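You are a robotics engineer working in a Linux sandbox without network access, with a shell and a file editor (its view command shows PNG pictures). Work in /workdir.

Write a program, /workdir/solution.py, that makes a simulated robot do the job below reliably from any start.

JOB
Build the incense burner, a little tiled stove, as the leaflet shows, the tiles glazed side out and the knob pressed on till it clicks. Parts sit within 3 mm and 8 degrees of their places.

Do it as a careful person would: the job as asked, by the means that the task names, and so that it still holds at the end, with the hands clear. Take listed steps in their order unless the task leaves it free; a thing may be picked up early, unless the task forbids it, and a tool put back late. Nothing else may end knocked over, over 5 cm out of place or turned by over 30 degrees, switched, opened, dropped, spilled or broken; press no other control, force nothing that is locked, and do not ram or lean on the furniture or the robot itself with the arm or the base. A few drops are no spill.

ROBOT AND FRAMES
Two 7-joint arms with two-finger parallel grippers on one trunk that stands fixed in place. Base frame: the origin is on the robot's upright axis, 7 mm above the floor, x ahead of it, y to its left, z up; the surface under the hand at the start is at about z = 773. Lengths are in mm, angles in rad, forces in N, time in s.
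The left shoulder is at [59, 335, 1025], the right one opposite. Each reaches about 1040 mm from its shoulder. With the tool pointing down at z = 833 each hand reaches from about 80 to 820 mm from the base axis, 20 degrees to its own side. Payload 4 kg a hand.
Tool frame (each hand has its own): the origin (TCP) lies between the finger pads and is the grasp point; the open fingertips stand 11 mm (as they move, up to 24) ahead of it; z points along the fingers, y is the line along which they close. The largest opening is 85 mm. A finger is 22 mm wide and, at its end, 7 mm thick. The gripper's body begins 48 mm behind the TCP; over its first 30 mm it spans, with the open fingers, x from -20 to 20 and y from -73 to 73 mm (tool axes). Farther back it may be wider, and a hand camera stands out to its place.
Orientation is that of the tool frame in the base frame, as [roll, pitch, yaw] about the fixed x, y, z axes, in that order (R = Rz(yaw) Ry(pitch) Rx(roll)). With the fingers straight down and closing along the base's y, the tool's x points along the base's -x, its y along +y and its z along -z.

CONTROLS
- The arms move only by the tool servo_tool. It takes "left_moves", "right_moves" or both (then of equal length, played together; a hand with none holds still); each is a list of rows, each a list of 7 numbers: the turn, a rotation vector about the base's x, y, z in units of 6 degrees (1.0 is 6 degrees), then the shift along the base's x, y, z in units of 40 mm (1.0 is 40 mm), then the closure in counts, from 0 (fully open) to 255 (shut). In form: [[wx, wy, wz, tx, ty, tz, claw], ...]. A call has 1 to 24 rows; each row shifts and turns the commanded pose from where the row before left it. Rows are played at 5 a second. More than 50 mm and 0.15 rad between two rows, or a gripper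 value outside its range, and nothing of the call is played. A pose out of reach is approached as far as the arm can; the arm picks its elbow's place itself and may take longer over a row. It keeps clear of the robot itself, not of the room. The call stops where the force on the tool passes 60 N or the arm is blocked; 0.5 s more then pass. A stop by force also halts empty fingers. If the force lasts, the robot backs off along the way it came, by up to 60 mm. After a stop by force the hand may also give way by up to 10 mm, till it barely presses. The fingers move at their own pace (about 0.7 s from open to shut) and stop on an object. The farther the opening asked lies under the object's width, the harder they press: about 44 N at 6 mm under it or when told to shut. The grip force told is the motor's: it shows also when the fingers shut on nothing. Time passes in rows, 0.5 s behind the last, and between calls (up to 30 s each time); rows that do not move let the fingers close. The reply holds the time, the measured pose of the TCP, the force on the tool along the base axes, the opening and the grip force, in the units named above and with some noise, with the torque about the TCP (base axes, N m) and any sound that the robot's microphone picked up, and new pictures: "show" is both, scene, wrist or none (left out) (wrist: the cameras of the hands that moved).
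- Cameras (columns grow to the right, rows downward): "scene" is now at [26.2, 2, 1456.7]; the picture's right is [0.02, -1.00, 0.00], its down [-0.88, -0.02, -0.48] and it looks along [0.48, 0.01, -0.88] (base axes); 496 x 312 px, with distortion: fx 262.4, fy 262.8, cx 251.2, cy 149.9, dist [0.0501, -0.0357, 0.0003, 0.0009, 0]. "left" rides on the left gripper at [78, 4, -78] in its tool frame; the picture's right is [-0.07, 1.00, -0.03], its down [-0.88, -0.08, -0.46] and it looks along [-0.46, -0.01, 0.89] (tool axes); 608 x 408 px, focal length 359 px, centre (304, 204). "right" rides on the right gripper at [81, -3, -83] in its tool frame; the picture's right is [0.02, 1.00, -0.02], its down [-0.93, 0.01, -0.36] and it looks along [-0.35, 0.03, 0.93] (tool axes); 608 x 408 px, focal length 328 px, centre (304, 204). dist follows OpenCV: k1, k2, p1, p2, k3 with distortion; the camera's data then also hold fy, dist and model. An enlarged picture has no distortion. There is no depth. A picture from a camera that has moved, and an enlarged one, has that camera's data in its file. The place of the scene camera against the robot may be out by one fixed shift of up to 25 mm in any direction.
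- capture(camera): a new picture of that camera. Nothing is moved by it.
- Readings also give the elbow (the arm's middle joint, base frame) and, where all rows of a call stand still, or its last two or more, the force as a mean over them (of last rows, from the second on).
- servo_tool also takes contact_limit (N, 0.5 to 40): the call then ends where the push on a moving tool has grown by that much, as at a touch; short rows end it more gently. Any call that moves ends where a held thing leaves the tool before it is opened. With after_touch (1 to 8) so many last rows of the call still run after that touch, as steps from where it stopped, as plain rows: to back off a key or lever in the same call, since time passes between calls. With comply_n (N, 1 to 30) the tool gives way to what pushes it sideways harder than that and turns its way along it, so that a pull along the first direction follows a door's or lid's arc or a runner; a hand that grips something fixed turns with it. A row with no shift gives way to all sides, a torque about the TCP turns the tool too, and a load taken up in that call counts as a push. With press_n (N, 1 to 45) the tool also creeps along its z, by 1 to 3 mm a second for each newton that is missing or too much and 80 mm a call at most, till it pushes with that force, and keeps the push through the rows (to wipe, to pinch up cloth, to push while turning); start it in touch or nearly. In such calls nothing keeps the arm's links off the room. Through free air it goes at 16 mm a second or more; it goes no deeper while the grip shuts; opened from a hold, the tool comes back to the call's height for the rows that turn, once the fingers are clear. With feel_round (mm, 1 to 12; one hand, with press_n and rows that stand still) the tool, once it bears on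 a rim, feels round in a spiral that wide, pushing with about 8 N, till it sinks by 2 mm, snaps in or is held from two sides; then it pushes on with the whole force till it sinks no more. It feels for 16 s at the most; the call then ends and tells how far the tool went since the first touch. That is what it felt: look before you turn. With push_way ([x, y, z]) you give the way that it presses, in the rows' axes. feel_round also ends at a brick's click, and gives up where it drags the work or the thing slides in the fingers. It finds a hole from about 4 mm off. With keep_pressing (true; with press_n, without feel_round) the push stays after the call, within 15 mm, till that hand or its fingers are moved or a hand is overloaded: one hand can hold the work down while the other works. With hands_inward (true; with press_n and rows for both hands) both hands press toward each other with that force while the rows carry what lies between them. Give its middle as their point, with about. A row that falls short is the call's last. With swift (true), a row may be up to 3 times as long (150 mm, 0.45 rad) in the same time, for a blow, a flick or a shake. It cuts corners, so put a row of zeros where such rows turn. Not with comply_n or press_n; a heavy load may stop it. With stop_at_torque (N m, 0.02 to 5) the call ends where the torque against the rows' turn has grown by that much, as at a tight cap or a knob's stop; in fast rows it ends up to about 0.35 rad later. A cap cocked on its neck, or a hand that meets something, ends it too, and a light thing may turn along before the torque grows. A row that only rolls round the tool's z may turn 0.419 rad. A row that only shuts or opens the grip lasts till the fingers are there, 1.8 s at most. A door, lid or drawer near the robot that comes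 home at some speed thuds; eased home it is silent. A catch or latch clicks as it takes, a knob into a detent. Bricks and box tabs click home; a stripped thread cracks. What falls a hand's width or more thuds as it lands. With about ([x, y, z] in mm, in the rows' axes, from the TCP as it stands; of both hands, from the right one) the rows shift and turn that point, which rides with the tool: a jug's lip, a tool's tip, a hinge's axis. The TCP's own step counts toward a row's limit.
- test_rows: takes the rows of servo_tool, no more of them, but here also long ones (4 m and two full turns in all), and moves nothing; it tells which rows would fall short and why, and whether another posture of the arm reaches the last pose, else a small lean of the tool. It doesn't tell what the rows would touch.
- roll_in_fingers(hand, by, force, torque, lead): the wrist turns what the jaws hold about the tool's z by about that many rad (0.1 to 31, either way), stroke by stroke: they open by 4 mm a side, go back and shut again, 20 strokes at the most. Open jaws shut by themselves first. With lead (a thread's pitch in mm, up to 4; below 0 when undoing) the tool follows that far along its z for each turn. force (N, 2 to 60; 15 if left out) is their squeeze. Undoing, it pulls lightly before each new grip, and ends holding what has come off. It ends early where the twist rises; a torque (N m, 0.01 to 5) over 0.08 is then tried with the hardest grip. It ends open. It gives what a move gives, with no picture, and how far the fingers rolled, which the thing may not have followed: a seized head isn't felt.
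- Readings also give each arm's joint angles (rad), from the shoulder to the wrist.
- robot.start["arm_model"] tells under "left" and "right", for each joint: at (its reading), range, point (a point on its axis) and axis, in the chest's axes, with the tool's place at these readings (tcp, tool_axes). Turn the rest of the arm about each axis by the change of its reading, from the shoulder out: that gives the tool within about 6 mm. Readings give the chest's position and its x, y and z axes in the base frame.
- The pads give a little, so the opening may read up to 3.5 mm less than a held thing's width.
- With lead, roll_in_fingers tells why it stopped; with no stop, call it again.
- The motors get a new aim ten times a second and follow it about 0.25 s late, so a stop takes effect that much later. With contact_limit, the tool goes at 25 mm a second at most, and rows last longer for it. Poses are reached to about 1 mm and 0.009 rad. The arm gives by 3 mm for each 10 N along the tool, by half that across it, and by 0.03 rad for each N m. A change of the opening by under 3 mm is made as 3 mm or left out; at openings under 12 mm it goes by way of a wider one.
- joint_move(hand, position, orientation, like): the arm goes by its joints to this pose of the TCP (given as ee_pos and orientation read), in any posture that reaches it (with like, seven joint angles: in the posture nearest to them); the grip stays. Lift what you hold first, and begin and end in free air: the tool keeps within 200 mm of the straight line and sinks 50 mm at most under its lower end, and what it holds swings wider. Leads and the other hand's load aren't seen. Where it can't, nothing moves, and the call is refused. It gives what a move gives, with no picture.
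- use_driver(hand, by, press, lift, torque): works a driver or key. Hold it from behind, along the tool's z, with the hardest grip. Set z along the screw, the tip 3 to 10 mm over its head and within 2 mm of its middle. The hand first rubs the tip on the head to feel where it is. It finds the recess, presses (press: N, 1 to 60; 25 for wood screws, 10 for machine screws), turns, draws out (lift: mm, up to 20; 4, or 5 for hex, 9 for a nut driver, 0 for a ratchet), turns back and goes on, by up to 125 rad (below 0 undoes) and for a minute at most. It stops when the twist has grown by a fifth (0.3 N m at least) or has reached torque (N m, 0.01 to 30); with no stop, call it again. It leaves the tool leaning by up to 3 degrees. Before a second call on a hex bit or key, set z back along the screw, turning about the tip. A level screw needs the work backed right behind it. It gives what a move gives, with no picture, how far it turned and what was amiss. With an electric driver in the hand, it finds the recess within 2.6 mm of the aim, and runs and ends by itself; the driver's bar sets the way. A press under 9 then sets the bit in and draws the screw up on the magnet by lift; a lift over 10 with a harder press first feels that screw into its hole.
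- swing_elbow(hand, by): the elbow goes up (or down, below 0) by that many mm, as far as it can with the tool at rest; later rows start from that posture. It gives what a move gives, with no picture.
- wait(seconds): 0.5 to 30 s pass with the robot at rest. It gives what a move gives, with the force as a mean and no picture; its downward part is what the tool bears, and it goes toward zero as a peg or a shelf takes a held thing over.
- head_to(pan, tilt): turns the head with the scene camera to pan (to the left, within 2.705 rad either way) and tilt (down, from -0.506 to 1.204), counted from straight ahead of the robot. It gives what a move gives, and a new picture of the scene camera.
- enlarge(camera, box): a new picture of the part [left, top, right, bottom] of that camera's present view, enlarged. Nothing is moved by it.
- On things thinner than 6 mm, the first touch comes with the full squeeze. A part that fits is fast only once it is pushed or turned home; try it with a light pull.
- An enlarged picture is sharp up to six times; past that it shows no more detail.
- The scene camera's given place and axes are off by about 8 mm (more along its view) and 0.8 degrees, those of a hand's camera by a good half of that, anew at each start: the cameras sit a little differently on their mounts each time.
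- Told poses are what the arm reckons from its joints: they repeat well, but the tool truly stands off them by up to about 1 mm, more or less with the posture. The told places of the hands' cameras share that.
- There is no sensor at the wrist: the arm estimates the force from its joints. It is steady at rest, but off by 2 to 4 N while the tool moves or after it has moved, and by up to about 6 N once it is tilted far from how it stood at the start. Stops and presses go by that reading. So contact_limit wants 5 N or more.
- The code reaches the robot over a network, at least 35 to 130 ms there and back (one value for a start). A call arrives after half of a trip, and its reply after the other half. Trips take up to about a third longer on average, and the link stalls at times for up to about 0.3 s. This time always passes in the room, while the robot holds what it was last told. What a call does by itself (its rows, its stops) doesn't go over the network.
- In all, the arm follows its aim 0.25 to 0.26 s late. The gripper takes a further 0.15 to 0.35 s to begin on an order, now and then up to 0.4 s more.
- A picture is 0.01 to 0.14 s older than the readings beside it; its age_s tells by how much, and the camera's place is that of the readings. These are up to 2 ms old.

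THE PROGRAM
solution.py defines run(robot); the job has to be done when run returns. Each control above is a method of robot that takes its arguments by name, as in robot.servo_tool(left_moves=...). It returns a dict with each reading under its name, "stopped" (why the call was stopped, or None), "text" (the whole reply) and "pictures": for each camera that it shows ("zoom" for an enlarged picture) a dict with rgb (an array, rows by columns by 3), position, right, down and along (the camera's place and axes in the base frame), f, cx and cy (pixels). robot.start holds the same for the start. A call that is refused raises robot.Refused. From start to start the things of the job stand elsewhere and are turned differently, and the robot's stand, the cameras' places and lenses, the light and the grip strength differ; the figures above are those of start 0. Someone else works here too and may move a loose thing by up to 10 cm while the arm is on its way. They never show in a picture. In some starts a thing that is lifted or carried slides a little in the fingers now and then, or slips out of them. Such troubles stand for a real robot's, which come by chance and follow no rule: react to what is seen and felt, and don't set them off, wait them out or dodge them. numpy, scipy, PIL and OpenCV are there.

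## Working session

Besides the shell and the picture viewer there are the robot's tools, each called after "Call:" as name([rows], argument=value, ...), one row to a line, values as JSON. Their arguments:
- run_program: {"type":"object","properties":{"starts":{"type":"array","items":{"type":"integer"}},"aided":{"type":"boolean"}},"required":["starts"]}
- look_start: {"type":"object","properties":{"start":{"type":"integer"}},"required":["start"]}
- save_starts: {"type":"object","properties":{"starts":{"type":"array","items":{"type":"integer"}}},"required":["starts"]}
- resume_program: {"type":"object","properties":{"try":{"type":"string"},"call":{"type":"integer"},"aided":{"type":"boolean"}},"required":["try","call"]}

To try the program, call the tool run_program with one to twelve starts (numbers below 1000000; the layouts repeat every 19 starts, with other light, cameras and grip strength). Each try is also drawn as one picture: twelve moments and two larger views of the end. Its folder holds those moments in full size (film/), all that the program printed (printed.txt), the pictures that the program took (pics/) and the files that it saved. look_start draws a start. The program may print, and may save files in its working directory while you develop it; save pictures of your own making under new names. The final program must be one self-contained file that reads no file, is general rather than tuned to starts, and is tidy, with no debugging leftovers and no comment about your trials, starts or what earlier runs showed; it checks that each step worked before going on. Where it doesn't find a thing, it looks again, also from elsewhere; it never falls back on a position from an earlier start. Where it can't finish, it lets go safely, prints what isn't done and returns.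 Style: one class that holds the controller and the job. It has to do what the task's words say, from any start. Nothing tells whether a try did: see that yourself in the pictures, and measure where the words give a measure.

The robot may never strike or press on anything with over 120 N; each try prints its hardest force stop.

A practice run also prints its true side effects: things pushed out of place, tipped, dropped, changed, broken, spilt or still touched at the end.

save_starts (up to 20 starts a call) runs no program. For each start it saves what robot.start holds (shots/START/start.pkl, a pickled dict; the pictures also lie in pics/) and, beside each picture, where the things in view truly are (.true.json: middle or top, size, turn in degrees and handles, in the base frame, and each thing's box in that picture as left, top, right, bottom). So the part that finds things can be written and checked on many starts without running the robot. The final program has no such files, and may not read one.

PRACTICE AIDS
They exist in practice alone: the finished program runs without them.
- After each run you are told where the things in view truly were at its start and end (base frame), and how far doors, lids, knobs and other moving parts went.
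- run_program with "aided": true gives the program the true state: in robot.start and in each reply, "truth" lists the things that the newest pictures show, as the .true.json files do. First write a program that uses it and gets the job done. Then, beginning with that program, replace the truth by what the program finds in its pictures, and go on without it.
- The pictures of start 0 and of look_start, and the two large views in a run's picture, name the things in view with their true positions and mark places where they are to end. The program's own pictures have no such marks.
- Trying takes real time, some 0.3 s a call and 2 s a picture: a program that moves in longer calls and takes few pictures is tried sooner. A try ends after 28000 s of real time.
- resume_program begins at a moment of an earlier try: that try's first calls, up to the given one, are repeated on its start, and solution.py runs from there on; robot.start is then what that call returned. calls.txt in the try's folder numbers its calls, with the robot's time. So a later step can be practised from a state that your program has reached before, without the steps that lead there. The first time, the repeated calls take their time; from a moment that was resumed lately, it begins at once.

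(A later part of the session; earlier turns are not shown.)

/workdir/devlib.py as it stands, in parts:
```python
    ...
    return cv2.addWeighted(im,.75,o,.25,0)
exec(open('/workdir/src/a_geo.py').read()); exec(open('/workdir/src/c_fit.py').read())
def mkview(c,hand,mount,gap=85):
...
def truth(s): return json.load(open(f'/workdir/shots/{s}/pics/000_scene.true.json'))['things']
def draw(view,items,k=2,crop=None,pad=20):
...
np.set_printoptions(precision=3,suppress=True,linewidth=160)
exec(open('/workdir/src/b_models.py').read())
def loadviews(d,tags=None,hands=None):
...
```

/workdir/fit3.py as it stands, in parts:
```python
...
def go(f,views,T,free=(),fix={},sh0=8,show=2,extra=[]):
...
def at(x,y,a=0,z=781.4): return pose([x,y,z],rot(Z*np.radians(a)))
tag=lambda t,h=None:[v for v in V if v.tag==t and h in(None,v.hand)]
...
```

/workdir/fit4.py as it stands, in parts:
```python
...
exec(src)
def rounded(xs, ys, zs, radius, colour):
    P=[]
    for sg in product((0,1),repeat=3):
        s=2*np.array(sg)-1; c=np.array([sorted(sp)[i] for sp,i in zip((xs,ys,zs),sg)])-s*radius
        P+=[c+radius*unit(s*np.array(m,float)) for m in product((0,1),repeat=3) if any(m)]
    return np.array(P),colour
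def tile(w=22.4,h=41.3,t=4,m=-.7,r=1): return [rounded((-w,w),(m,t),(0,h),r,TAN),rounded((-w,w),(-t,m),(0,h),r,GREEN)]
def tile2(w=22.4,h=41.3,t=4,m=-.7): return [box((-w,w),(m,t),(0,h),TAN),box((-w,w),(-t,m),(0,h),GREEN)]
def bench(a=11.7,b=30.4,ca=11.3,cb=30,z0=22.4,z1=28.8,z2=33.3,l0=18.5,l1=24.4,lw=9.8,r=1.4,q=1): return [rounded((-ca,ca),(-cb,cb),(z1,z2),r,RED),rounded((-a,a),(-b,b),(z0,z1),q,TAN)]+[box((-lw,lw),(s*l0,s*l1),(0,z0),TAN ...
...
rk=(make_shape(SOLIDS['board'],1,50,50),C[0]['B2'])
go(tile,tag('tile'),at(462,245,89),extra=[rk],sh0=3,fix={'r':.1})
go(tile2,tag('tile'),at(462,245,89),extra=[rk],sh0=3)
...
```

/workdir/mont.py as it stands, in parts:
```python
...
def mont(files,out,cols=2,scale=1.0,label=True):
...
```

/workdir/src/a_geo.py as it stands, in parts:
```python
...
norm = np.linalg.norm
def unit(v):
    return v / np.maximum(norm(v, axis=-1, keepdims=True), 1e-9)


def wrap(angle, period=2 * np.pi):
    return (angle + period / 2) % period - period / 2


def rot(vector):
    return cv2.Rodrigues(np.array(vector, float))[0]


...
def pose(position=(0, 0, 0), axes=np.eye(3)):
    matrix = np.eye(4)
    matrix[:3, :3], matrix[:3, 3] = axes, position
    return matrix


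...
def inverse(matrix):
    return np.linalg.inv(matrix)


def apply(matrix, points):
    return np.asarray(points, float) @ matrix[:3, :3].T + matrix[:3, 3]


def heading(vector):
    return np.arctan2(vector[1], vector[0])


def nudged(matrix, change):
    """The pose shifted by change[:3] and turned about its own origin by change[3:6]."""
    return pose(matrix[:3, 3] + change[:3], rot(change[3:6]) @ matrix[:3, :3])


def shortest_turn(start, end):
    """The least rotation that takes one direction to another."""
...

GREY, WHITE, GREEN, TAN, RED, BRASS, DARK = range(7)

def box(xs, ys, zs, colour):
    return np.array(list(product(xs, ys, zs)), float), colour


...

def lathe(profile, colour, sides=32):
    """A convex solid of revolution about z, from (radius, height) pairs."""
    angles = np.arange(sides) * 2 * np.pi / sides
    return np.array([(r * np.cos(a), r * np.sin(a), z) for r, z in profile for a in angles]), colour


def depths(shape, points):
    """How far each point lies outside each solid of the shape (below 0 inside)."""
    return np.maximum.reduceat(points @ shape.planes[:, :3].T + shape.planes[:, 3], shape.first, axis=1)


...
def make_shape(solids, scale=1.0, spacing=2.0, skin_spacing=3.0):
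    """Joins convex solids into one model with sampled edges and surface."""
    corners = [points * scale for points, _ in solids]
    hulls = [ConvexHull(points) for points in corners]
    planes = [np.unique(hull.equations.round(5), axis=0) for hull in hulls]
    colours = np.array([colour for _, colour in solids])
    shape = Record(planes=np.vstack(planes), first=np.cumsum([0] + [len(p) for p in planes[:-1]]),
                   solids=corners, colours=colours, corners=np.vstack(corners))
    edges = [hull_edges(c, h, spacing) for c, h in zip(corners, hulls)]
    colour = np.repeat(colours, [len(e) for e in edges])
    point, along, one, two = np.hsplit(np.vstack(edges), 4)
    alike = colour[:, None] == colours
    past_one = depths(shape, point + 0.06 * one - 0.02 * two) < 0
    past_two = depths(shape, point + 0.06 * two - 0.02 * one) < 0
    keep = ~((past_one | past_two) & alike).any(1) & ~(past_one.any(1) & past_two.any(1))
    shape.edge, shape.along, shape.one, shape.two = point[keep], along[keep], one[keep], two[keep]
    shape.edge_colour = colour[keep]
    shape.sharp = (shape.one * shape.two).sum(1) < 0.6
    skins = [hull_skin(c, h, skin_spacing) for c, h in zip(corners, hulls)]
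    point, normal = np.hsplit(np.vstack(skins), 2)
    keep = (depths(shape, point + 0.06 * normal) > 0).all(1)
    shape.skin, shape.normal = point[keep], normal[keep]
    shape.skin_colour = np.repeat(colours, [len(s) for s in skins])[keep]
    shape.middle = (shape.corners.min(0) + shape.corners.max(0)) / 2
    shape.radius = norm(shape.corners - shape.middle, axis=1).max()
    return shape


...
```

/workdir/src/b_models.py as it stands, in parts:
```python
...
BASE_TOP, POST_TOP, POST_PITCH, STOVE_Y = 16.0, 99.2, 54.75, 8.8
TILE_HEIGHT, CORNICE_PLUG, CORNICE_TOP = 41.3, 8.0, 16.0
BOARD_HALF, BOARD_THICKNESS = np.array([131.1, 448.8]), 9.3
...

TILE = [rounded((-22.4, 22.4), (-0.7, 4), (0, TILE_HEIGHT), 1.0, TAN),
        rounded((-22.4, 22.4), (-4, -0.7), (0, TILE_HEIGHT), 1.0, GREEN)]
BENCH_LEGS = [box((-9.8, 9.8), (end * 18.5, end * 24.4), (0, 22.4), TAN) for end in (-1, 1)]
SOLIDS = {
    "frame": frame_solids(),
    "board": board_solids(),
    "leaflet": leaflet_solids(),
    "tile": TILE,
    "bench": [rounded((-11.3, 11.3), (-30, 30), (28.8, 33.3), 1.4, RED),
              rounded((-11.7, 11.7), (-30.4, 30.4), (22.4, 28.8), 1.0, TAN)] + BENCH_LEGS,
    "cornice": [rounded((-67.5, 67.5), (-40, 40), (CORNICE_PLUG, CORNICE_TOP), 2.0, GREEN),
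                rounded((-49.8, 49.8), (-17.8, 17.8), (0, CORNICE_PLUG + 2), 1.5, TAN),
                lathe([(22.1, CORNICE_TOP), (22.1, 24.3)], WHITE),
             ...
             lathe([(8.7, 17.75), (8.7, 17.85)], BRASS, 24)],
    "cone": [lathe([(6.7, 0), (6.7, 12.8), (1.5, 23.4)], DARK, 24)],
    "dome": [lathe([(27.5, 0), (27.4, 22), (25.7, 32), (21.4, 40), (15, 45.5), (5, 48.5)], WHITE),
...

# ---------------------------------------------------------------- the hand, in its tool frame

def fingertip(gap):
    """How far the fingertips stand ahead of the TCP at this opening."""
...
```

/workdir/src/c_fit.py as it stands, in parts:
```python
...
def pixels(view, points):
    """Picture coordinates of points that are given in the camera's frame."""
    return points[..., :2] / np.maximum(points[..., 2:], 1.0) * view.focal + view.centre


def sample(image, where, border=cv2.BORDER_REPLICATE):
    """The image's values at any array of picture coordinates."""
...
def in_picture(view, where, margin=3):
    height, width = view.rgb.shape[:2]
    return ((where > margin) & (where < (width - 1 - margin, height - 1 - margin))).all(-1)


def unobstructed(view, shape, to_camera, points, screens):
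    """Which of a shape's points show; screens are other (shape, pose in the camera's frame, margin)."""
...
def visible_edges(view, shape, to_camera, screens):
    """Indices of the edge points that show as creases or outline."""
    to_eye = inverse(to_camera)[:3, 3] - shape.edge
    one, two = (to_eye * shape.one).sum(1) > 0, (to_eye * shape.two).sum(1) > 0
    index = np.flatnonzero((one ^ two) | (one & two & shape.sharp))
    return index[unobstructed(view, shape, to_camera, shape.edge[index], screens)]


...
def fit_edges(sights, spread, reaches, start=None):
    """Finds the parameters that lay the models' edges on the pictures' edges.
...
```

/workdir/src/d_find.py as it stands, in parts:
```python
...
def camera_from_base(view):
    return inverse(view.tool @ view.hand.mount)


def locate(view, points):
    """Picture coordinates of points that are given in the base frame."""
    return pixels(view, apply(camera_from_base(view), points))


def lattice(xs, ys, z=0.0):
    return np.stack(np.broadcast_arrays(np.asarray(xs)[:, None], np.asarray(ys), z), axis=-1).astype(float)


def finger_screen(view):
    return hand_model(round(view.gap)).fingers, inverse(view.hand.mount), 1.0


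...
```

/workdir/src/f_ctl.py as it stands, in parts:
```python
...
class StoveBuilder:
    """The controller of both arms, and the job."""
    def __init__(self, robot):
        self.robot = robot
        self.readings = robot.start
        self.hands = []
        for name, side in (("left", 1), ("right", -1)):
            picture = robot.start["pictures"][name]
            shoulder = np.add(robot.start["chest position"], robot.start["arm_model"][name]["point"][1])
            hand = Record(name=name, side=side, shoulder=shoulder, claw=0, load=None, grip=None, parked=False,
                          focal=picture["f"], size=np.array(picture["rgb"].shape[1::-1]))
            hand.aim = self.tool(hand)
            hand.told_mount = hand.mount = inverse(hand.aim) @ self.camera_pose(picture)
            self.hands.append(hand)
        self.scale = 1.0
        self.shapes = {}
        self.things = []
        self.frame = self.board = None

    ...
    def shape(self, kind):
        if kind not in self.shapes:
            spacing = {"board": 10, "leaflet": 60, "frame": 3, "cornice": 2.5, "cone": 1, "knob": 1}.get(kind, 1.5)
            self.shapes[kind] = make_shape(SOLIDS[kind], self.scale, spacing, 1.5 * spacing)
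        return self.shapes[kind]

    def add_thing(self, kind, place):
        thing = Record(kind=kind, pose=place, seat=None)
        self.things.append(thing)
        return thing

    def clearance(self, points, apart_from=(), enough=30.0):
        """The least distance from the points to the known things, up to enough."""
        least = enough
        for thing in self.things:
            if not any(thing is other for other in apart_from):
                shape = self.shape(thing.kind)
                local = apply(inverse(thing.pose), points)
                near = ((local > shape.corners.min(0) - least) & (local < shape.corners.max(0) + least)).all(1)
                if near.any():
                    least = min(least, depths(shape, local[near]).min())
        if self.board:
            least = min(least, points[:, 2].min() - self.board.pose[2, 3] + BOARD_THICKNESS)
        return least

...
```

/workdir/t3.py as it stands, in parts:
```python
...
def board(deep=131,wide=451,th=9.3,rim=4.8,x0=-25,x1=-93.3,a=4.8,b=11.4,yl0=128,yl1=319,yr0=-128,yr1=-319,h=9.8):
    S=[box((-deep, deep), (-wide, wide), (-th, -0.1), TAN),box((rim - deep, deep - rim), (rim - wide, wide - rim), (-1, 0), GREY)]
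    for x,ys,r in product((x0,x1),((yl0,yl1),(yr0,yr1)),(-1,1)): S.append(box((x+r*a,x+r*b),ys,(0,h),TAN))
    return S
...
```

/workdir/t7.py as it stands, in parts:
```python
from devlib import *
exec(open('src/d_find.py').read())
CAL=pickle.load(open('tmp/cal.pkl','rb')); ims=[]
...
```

View /workdir/tmp/a.png

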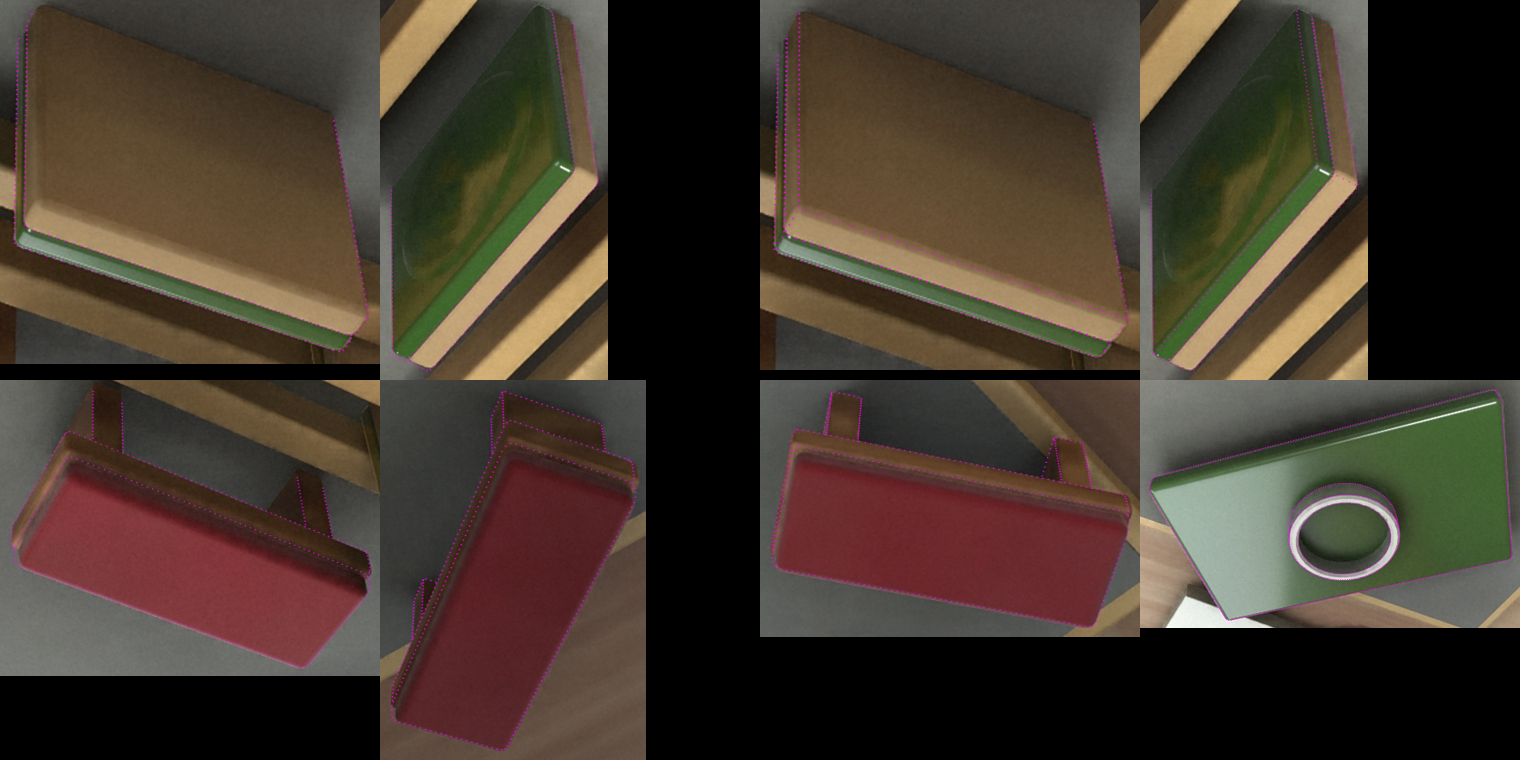

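View /workdir/tmp/b.png

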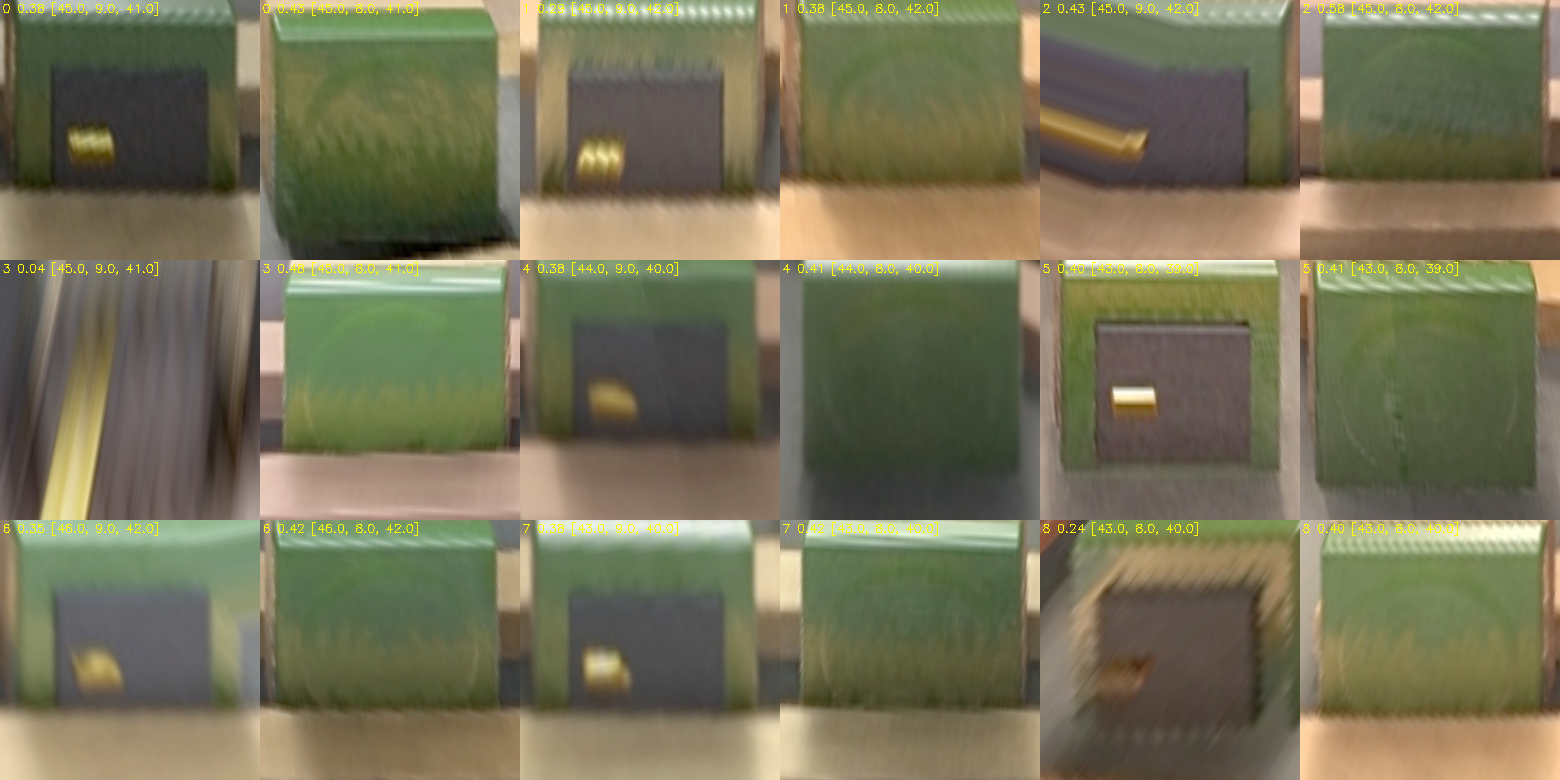

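```bash
cd /workdir && python3 - <<'EOF'
import re
s=open('src/a_geo.py').read()
s=s.replace("GREY, WHITE, GREEN, TAN, RED, BRASS, DARK = range(7)","GREY, WHITE, GREEN, TAN, RED, BRASS, BROWN, DARK, IN_SIGHT = range(9)")
i=s.index('def rounded'); j=s.index('def lathe')
s=s[:i]+'''def rounded(xs, ys, zs, radius, colour):
    """A box with rounded edges."""
    corners = box(xs, ys, zs, colour)[0]
    eighth = unit(np.array(list(product((0, 1), repeat=3))[1:], float)) - 1
    return (corners[:, None] + radius * np.sign(corners - corners.mean(0))[:, None] * eighth).reshape(-1, 3), colour


'''+s[j:]
open('src/a_geo.py','w').write(s)
s=open('src/b_models.py').read()
s=s.replace("(-0.7, 4), (0, TILE_HEIGHT), 1.0, TAN","(-0.6, 3.6), (0, TILE_HEIGHT), 1.0, TAN").replace("(-4, -0.7), (0, TILE_HEIGHT), 1.0, GREEN","(-3.6, -0.6), (0, TILE_HEIGHT), 1.0, GREEN").replace("= 41.3, 8.0","= 41.2, 8.0")
s=s.replace('''    "tile": TILE,
''','''    "tile": TILE,
    "door": TILE + [box((-15.7, 15.7), (-4.2, -3.6), (5.5, 33.5), DARK), box((-13.5, -4.5), (-5.4, -4.2), (18, 21.5), BRASS)],
''')
s=s.replace("(1.5, 23.4)], DARK, 24","(1.5, 23.4)], BROWN, 24")
open('src/b_models.py','w').write(s)
s=open('fit4.py').read()
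s=s[:s.index("go(tile,")]+'''
go(bench,tag('bench','left'),at(519,258,-3),extra=[rk],sh0=3,show=1,fix={'r':.3,'q':.2,'z2':.01})
go(bench,tag('bench','right'),at(590,-389,32),sh0=3,fix={'r':.3,'q':.2,'z2':.01})
go(cornice,tag('cornice'),at(603,349,130),show=1,fix={'q2':.1,'q':.5,'h':.01})
U=tag('under')+tag('side')[:3]+tag('held')
for v in U: v.cam=inverse(v.tools['left'])@v.cam
go(cornice,U,inverse(tag('held')[0].tools['left'])@at(603,349,130),free=(2,3,4),sh0=5,show=4,fix={'q2':.3,'q':.5,'h':.01})
mont(ims,'tmp/a.png',4)
for t in truth(0)[:3]+truth(0)[-1:]: print(t['size'])
'''
open('fit5.py','w').write(s)
EOF
python3 fit5.py
```

```text
bench med resid mm 0.058 a=11.69 b=30.06 ca=11.45 cb=29.65 z0=22.33(±0.2) z1=27.92(±0.3) z2=33.30 l0=18.48 l1=24.20 lw=9.39 r=1.81(±0.2) q=0.88(±0.1)
    [518.404 257.643 780.97 ] [ 0.    -0.    -0.003  0.459 -0.19   0.878 -0.251 -0.367  0.001 -0.207  0.558 -0.115]
bench med resid mm 0.063 a=11.30 b=30.05 ca=11.43 cb=29.69 z0=21.56(±0.2) z1=27.51(±0.3) z2=33.30 l0=18.64 l1=24.28 lw=9.48 r=1.73(±0.2) q=0.96(±0.2)
    [ 589.892 -389.578  781.096] [ 0.    -0.    -0.003  0.146 -0.204  0.044  0.155  0.607  0.367 -0.301 -0.402  0.129]
cornice med resid mm 0.051 a=66.25(±0.1) b=38.91 z0=6.47(±0.1) z1=16.78 r=21.83 ri=18.31 h=24.30 pa=49.80(±1.5) pb=17.80(±1.5) q=1.96(±0.2) q2=1.50
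    [602.427 348.365 780.844] [-0.    -0.    -0.007  0.975  0.01   0.292 -0.667 -0.53   0.882 -0.306  0.521 -0.186]
cornice med resid mm 0.128 a=67.30 b=40.05 z0=7.58 z1=16.23 r=22.01 ri=18.36 h=24.30 pa=49.82 pb=18.27(±0.1) q=2.87(±0.2) q2=1.82(±0.2)
    [ 1.182 -0.443 40.674] [ 0.004  0.002  0.008  0.006 -0.364 -0.526  0.067 -0.236  0.492  0.563 -0.042  0.573 -0.017  0.372  0.808 -0.442  0.457  0.164 -0.18  -0.186 -1.546]
[208.0, 112.0, 99.0]
[23.0, 61.0, 33.0]
[23.0, 61.0, 33.0]
[135.0, 80.0, 24.0]
```

View /workdir/tmp/a.png

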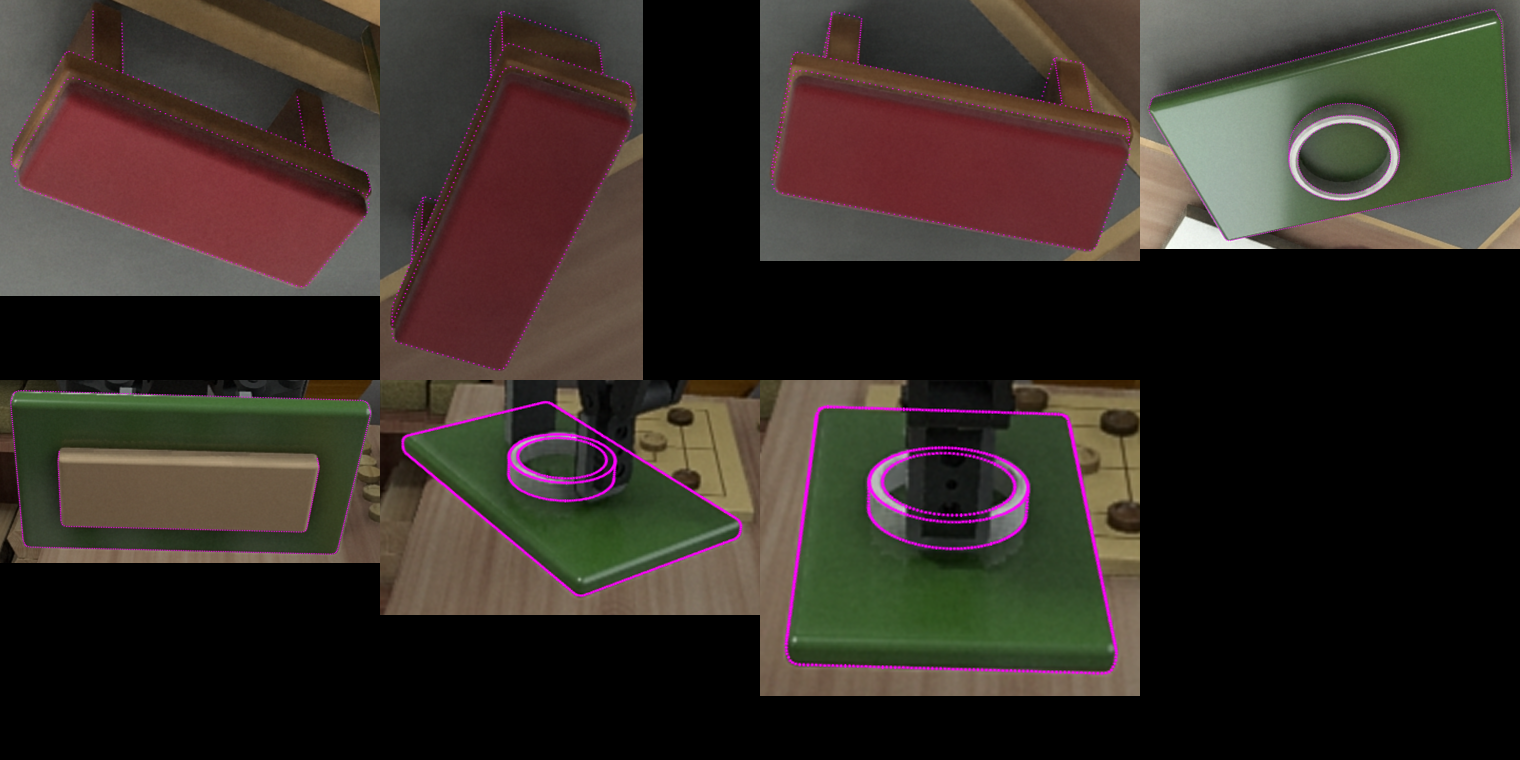

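```bash
cd /workdir && python3 - <<'EOF'
s=open('src/b_models.py').read()
s=s.replace("box((-9.8, 9.8), (end * 18.5, end * 24.4), (0, 22.4), TAN)","box((-9.5, 9.5), (end * 18.6, end * 24.35), (0, 21.9), TAN)")
s=s.replace("rounded((-11.3, 11.3), (-30, 30), (28.8, 33.3), 1.4, RED)","rounded((-11.5, 11.5), (-29.9, 29.9), (27.6, 33.1), 1.9, RED)")
s=s.replace("rounded((-11.7, 11.7), (-30.4, 30.4), (22.4, 28.8), 1.0, TAN)","rounded((-11.6, 11.6), (-30.3, 30.3), (21.9, 27.6), 1.0, TAN)")
s=s.replace("rounded((-67.5, 67.5), (-40, 40), (CORNICE_PLUG, CORNICE_TOP), 2.0, GREEN)","rounded((-67.3, 67.3), (-40, 40), (CORNICE_PLUG, CORNICE_TOP), 2.8, GREEN)")
s=s.replace("(-17.8, 17.8), (0, CORNICE_PLUG + 2), 1.5, TAN","(-18.3, 18.3), (0, CORNICE_PLUG + 2), 1.8, TAN").replace("41.2, 8.0, 16.0","41.2, 7.7, 16.2")
s=s.replace('''

# ---------------------------------------------------------------- the hand''','''# The turn about z after which a part looks the same; round parts have none.
PERIODS = {"tile": 2 * np.pi, "door": 2 * np.pi, "bench": np.pi, "cornice": np.pi}
# The ways a part may lie: which of its directions points up, and the colour that it then shows.
RESTS = {"tile": [(Z, GREEN), (-Y, GREEN), (Y, TAN)],
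         "door": [(Z, GREEN), (-Y, DARK), (Y, TAN)],
         "bench": [(Z, RED), (X, RED), (Y, RED), (-Z, TAN)],
         "cornice": [(Z, GREEN), (-Z, TAN)],
         "dish": [(Z, BRASS), (X, BRASS)],
         "cone": [(Z, BROWN), (X, BROWN)],
         "dome": [(Z, WHITE), (X, WHITE)],
         "knob": [(X, GREEN), (Z, GREEN)]}


# ---------------------------------------------------------------- the hand''')
open('src/b_models.py','w').write(s)
s=open('src/d_find.py').read()
s+='''

def ramp(values, zero, one):
    return np.clip((values - zero) / (one - zero), 0, 1)


def colour_maps(view, grey):
    """For each pixel, how well (0 to 255) it fits each of the kit's colours; grey is the board's tone."""
    red, green, blue = cv2.split(2 * np.log(view.tone / grey.astype(np.float32)))
    warm, yellow = red - green, green - blue
    neutral = ramp(np.hypot(warm, 0.7 * yellow), 0.14, 0.07)
    maps = {GREY: neutral * ramp(green, 0.4, 0.2) * ramp(green, -0.8, -0.5),
            WHITE: neutral * ramp(green, 0.12, 0.32),
            GREEN: ramp(warm, -0.03, -0.11) * ramp(yellow, -0.06, 0.02),
            TAN: ramp(warm, 0.03, 0.1) * ramp(warm, 0.65, 0.5) * ramp(yellow, 0.03, 0.1) * ramp(yellow, 0.75, 0.55),
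            RED: ramp(warm - yellow, 0.3, 0.5),
            BRASS: ramp(yellow - warm, 0.3, 0.55) * ramp(warm, -0.1, -0.02),
            BROWN: ramp(green, -0.3, -0.55) * ramp(warm - yellow, -0.02, 0.05) * ramp(warm, 0.04, 0.1)
            * ramp(warm, 0.42, 0.3),
            DARK: neutral * ramp(green, -0.1, -0.3)}
    return np.dstack([(255 * maps[colour]).astype(np.uint8) for colour in sorted(maps)])


def open_sight(view, solids):
    """A picture that is 1 except at its border and where the fingers or these solids show."""
    sight = np.pad(np.ones(np.subtract(view.rgb.shape[:2], 2), np.uint8), 1)
    fingers, place, _ = finger_screen(view)
    seen = [apply(place, solid) for solid in fingers.solids] + [apply(camera_from_base(view), s) for s in solids]
    for corners in seen:
        if corners[:, 2].max() > 20:
            hull = cv2.convexHull(pixels(view, corners).clip(-3e4, 3e4).astype(np.int32))
            cv2.fillConvexPoly(sight, hull, 0)
            cv2.polylines(sight, [hull], True, 0, 5)
    return sight


def evidence(view, sight, points, colours):
    """How well the points show the given colours, and whether they are in sight."""
    height, width = sight.shape
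    where = locate(view, points).round()
    column, row = where[..., 0].clip(0, width - 1).astype(int), where[..., 1].clip(0, height - 1).astype(int)
    seen = sight[row, column]
    return view.colours[row, column, colours] * seen / np.float32(255), seen


def likeness(views, sights, shape, axes, spots, samples=40):
    """For the shape at each spot: how well its colours show on it and end at its outline (up to 1)."""
    sums = np.zeros((2, 2, len(spots)))
    for view, sight in zip(views, sights):
        eye = unit((view.tool @ view.hand.mount)[:3, 3] - spots.mean(0)) @ axes
        facing = shape.normal @ eye
        skin = np.searchsorted(np.cumsum(facing.clip(0)), (np.arange(samples) + 0.5) / samples * facing.clip(0).sum())
        rim = np.flatnonzero((shape.one @ eye > 0) ^ (shape.two @ eye > 0))
        rim = rim[::len(rim) // samples + 1]
        outward = shape.one[rim] + shape.two[rim]
        halo = shape.edge[rim] + 3 * unit(outward - np.outer(outward @ eye, eye))
        for k, (points, colours) in enumerate([(shape.skin[skin], shape.skin_colour[skin]), (halo, shape.edge_colour[rim])]):
            sums[k] += np.sum(evidence(view, sight, spots[:, None] + points @ axes.T, colours), axis=2)
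    inside, outside = sums[0, 0] / (sums[0, 1] + samples / 4), (sums[1, 0] + 2) / (sums[1, 1] + 4)
    return inside * (1 - 0.8 * outside)


def sightings(views, sights, shape, rest, period, field, cell):
    """Likely poses, as (likeness, pose), of a shape that lies in this way on a point of the field.

    The field holds a lattice of points, cell mm apart, for each height that is tried.
    """
    up, colour = rest
    lying = shortest_turn(up, Z)
    key = shape.skin[(shape.skin_colour == colour) & (shape.normal @ up > 0.3)].mean(0)
    keys = field + Z * (key @ up - (shape.corners @ up).min())
    shown, seen = np.array([evidence(view, sight, keys, colour) for view, sight in zip(views, sights)]).swapaxes(0, 1)
    seeds = shown.sum(0) > 0.55 * seen.sum(0) + 0.25 * min(len(views), 2)
    count, patches = cv2.connectedComponents(cv2.dilate(seeds.any(0).astype(np.uint8), None))
    yaws = np.arange(0, period, 2.2 * cell / shape.radius if shape.radius < 20 else 1.6 * cell / shape.radius) if period else [0]
    results = []
    for patch in range(1, count):
        chosen = seeds & (patches == patch)
        useful = [k for k in range(len(views)) if seen[k][chosen].any()]
        for yaw in yaws:
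            axes = rot(Z * yaw) @ lying
            spots = keys[chosen] - axes @ key
            scores = likeness([views[k] for k in useful], [sights[k] for k in useful], shape, axes, spots)
            while scores.max() > 0.3:
                results.append((scores.max(), pose(spots[scores.argmax()], axes)))
                scores[norm(spots - spots[scores.argmax()], axis=1) < 0.7 * shape.radius] = 0
    return results
'''
open('src/d_find.py','w').write(s)
s=open('src/a_geo.py').read()
s=s.replace(", DARK, IN_SIGHT = range(9)",", DARK = range(8)")
open('src/a_geo.py','w').write(s)
EOF
cat > src/g_see.py <<'EOF'

    # ------------------------------------------------------------ measuring things

    def read_colours(self, view):
        """Sorts a view's pixels by colour, with the board as the grey card."""
        if view.colours is None:
            where = locate(view, apply(self.board.pose, lattice(np.arange(-115, 116, 5), np.arange(-425, 426, 5))))
            tones = sample(view.tone, where[in_picture(view, where)])
            if view.hand.grey is not None:
                change = 2 * np.log(tones / view.hand.grey)
                tones = tones[(np.ptp(change, axis=1) < 0.12) & (abs(change[:, 1]) < 0.4)]
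            if len(tones) > 250:
                view.hand.grey = np.median(tones, axis=0)
            view.colours = colour_maps(view, view.hand.grey)

    def screens(self, view, middle, radius, apart_from=()):
        """The fingers, and the things that may hide some of this ball from the camera."""
        camera = camera_from_base(view)
        way = unit(apply(camera, middle))
        screens = [finger_screen(view)]
        for thing in self.others(*apart_from):
            shape = self.shape(thing.kind)
            place = inverse(view.hand.mount) @ view.hand.grip if thing is view.hand.load else camera @ thing.pose
            if norm(np.cross(way, apply(place, shape.middle))) < shape.radius + radius:
                screens.append((shape, place, -0.3))
        return screens

    def measure(self, kind, place, views, apart_from=(), spread=(4, 4, 4, 0.1, 0.1, 0.15), reaches=(3, 3, 2, 1.5, 1, 0.7)):
        """Fits a part to the views, from a pose near its own. The quality tells how well it fits (up to 1)."""
        shape = self.shape(kind)
        centred = place @ pose(shape.middle)

        def moved(change):
            return nudged(centred, change) @ pose(-shape.middle)

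        sights = [(view, shape, lambda change, camera=camera_from_base(view): camera @ moved(change),
                   self.screens(view, centred[:3, 3], shape.radius, apart_from))
                  for view in views if in_picture(view, locate(view, apply(place, shape.edge[::20]))).any()]
        fit = fit_edges(sights, spread, reaches)
        matches = [[0.0] * 4]
        for view, _, to_camera, screens in sights:
            self.read_colours(view)
            matches.append(colour_matches(view, shape, to_camera(fit.values), screens))
        fit.kind, fit.pose, fit.colour = kind, moved(fit.values), np.concatenate(matches).mean()
        fit.quality = fit.share * fit.colour
        return fit

    def overlap(self, kind, place, other_kind, other_place):
        """The share of a part's surface that lies well inside another part."""
        shape, other = self.shape(kind), self.shape(other_kind)
        if norm(apply(place, shape.middle) - apply(other_place, other.middle)) > shape.radius + other.radius:
            return 0.0
        core = (shape.skin - 1.5 * shape.normal)[::len(shape.skin) // 100 + 1]
        return (depths(other, apply(inverse(other_place) @ place, core)).min(1) < 0).mean()

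    def search(self, kind, views, count, middle, half, fallen=False):
        """The best fits of a kind of part, within half (along the board's x and y) of the middle."""
        shape, cell = self.shape(kind), 2.0 if self.shape(kind).radius < 40 else 3.5
        levels = (-9, -4.5, 0, 5, 10.5, 16) if fallen else (-9, -4.5, 0)
        centre = apply(inverse(self.board.pose), middle)
        xs, ys = (np.arange(centre[k] - half[k], centre[k] + half[k], cell) for k in (0, 1))
        field = apply(self.board.pose, [lattice(xs, ys, level) for level in levels])
        for view in views:
            self.read_colours(view)
        guesses = []
        for up, colour in RESTS[kind][:None if fallen or shape.radius < 20 else 1]:
            solids = [(apply(thing.pose, corners), own) for thing in self.things
                      for corners, own in zip(self.shape(thing.kind).solids, self.shape(thing.kind).colours)]
            top = self.board.pose[2, 3]
            solids = [corners for corners, own in solids if corners[:, 2].max() > top + (2 if own == colour else 20)]
            period = PERIODS.get(kind) if abs(up[2]) else 2 * np.pi
            guesses += sightings(views, [open_sight(view, solids) for view in views], shape, (up, colour), period, field, cell)
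        fits, tried = [], []
        for score, place in sorted(guesses, key=lambda guess: -guess[0]):
            near = [other for other in tried if self.overlap(kind, place, kind, other) > 0.1]
            if len(near) < 3 and len(tried) < 3 * count + 9:
                fits.append(self.measure(kind, place, views))
                fits[-1].score = score
                tried.append(fits[-1].pose)
        chosen = []
        for fit in sorted(fits, key=lambda fit: -fit.quality):
            if all(self.overlap(kind, fit.pose, other.kind, other.pose) < 0.1 for other in chosen + self.things):
                chosen.append(fit)
        return chosen
EOF
python3 - <<'EOF'
s=open('/workdir/src/f_ctl.py').read()
s=s.replace("load=None, grip=None, parked=False,","load=None, grip=None, parked=False, grey=None,")
s=s.replace('''    def clearance(self, points, apart_from=(), enough=30.0):
        """The least distance from the points to the known things, up to enough."""
        least = enough
        for thing in self.things:
            if not any(thing is other for other in apart_from):
                shape = self.shape(thing.kind)
                local = apply(inverse(thing.pose), points)
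                near = ((local > shape.corners.min(0) - least) & (local < shape.corners.max(0) + least)).all(1)
                if near.any():
                    least = min(least, depths(shape, local[near]).min())
''','''    def others(self, *apart_from):
        return [thing for thing in self.things if not any(thing is other for other in apart_from)]

    def clearance(self, points, apart_from=(), enough=30.0):
        """The least distance from the points to the known things, up to enough."""
        least = enough
        for thing in self.others(*apart_from):
            shape = self.shape(thing.kind)
            local = apply(inverse(thing.pose), points)
            near = ((local > shape.low - least) & (local < shape.high + least)).all(1)
            if near.any():
                least = min(least, depths(shape, local[near]).min())
''')
s=s.replace("make_shape(SOLIDS[kind], self.scale, spacing","make_shape(SOLIDS[kind], 1 if kind == \"leaflet\" else self.scale, spacing")
open('/workdir/src/f_ctl.py','w').write(s)
s=open('/workdir/src/a_geo.py').read()
s=s.replace("    shape.middle = (shape.corners.min(0) + shape.corners.max(0)) / 2\n","    shape.low, shape.high = shape.corners.min(0), shape.corners.max(0)\n    shape.middle = (shape.low + shape.high) / 2\n")
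open('/workdir/src/a_geo.py','w').write(s)
s=open('/workdir/src/d_find.py').read()
s=s.replace('''def open_sight(''','''def colour_matches(view, shape, to_camera, screens):
    """How well each visible point of a shape's surface shows its colour, from 0 to 1."""
    facing = (unit(inverse(to_camera)[:3, 3] - shape.skin) * shape.normal).sum(1)
    index = np.flatnonzero(facing > 0.15 + np.arange(len(facing)) * 0.618 % 1)
    index = index[unobstructed(view, shape, to_camera, shape.skin[index], screens)]
    column, row = pixels(view, apply(to_camera, shape.skin[index])).round().astype(int).T
    return view.colours[row, column, shape.skin_colour[index]] / 255


def open_sight(''')
open('/workdir/src/d_find.py','w').write(s)
EOF
cat > off.py <<'EOF'
from devlib import *
import time,sys
exec(''.join(open(f).read() for f in sorted(glob.glob('/workdir/src/*.py'))))
KIND={'model bench':'bench','stove tile':'tile','fire door tile':'tile','stove cornice':'cornice','incense dish':'dish','incense cone':'cone','stove dome':'dome','dome knob':'knob'}
def setup(s,tags=['survey']):
    c=pickle.load(open('tmp/cal.pkl','rb'))[s]; d=f'runs/009_start{s}'
    b=StoveBuilder(Record(start=pickle.load(open(d+'/start.pkl','rb'))))
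    for h in b.hands: h.mount=c[h.name]
    V,_=loadviews(d,tags,{h.name:h for h in b.hands}); b.scale=c['scale']
    b.frame=b.add_thing('frame',c['F']); b.board=b.add_thing('board',c['B2']); b.add_thing('leaflet',c['B2'])
    return b,V
def show(b,kind,P,V,n=2,size=200,apart=()):
    sh=b.shape(kind); m=apply(P,sh.middle); R=[]
    for v in V:
        sc=b.screens(v,m,sh.radius,apart); k=len(visible_edges(v,sh,camera_from_base(v)@P,sc))
        if k>5: R.append((k,v,sc))
    R.sort(key=lambda r:-r[0])
    return [draw(v,[(sh,camera_from_base(v)@P,sc)],2,crop=size) for k,v,sc in R[:n]]
EOF
cat > t8.py <<'EOF'
from off import *
ims=[]
for s in map(int,sys.argv[1:]):
    b,V=setup(s); T=truth(s)
    for kind,n in dict(cornice=1,dome=1,bench=2,dish=1,tile=12,cone=1,knob=1).items():
        t0=time.time(); R=b.search(kind,V,n,apply(b.board.pose,(30,0,0)),(200,560)); o=[]
        for i,f in enumerate(R[:n+1]):
            m=apply(f.pose,b.shape(kind).middle); c=[t for t in T if KIND.get(t['name'])==kind]; e=''
            if c:
                t=min(c,key=lambda t:norm(t['centre']-m)); e='d%.1f/%.0f'%(norm(t['centre']-m),np.degrees(wrap(heading(f.pose[:3,0])-np.radians(t['yaw']),PERIODS.get(kind,1e-9))))
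            else: e=str(m.round().astype(int))
            o.append(('|' if i==n else '')+'%.2f,%.2f*%.2f %s t%.0f'%(f.score,f.share,f.colour,e,np.degrees(np.arccos(f.pose[2,2]))))
            if i<n:
                if kind!='tile': ims+=show(b,kind,f.pose,V,1)
                b.add_thing(kind,f.pose)
        print(s,kind,'%.1fs'%(time.time()-t0),'; '.join(o),flush=True)
mont(ims,f'tmp/a{sys.argv[1]}.png',7)
EOF
python3 t8.py 0 5
```

```text
0 cornice 2.9s 0.72,0.82*0.96 d1.7/-1 t1
0 dome 0.4s 0.58,0.70*0.72 [ 556 -191  810] t0; |0.40,0.20*0.94 [748 317 801] t1
0 bench 1.4s 0.60,0.77*0.94 d1.3/-0 t2; 0.64,0.69*0.96 d1.2/-0 t0; |0.31,0.13*0.40 d17.6/-80 t5
0 dish 0.9s 0.55,0.33*0.83 [ 702 -485  794] t87; |0.62,0.30*0.92 [576 162 802] t91
0 tile 2.8s 0.55,0.79*0.88 d0.8/-1 t0; 0.61,0.77*0.86 d0.9/-0 t1; 0.55,0.80*0.80 d1.1/-1 t1; 0.52,0.82*0.77 d0.5/-1 t0; 0.49,0.80*0.75 d0.8/-1 t1; 0.48,0.71*0.83 d1.7/0 t0; 0.45,0.79*0.71 d1.9/-0 t2; 0.62,0.70*0.79 d1.5/1 t0; 0.52,0.63*0.85 d1.1/0 t1; 0.58,0.75*0.71 d0.2/0 t1; 0.49,0.63*0.83 d1.5/-1 t5; 0.47,0.76*0.62 d0.7/-0 t1; |0.41,0.19*0.74 d263.6/-94 t2
0 cone 0.8s 0.75,0.82*0.90 [ 488 -148  793] t1; |0.43,0.41*0.63 [686 391 776] t96
0 knob 0.5s 0.74,0.76*0.97 [ 528 -414  790] t88
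5 cornice 3.3s 0.80,0.88*0.96 d1.5/-0 t0; |0.40,0.14*0.45 d933.0/1 t3
5 dome 0.4s 0.32,0.16*0.64 [774 358 809] t6; |0.42,0.11*0.70 [761 436 799] t4
5 bench 1.5s 0.57,0.80*0.95 d1.3/0 t11; 0.73,0.65*0.96 d1.0/0 t0
5 dish 0.7s 0.55,0.74*0.69 [397  42 792] t2; |0.64,0.40*0.85 [ 658 -425  791] t96
5 tile 3.9s 0.72,0.86*0.89 d0.3/-0 t1; 0.57,0.92*0.78 d0.7/0 t0; 0.51,0.82*0.83 d1.5/1 t1; 0.54,0.86*0.78 d0.5/0 t1; 0.68,0.79*0.81 d1.1/-1 t0; 0.61,0.89*0.72 d0.8/0 t0; 0.64,0.81*0.73 d1.5/1 t1; 0.53,0.87*0.63 d1.2/-0 t0; 0.60,0.42*0.90 d232.9/33 t7; 0.56,0.37*0.92 d262.3/36 t6; 0.47,0.17*0.80 d223.8/-137 t4; 0.47,0.16*0.79 d204.0/-110 t3; |0.48,0.17*0.74 d270.5/-133 t6
5 cone 0.6s 0.67,0.92*0.85 [472 -43 795] t1; |0.48,0.46*0.89 [362 -40 795] t90
5 knob 0.8s 0.63,0.64*0.76 [ 624 -377  784] t87; |0.50,0.40*0.93 [ 384 -485  788] t99
```

```bash
cd /workdir && cat > t9.py <<'EOF'
from off import *
PAL=np.array([[110,110,110],[255,255,255],[0,200,0],[90,150,210],[0,0,255],[0,255,255],[255,0,255],[120,0,0]],float)
ims=[]
for s,i in ((5,3),(6,3),(8,3),(0,8),(2,3),(3,8)):
    b,V=setup(s)
    for v in V[:i+1]: b.read_colours(v)
    v=V[i]; print(v.hand.grey**2)
    ims+=[v.rgb[:,:,::-1].copy(),np.clip(v.colours/255.@PAL,0,255).astype('u1')]
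mont(ims,'tmp/a.png',4,.38)
EOF
python3 t9.py
```

```text
[0.736 0.639 0.57 ]
[0.517 0.542 0.549]
[0.541 0.533 0.48 ]
[0.572 0.577 0.547]
[0.581 0.586 0.636]
[0.584 0.571 0.615]
```

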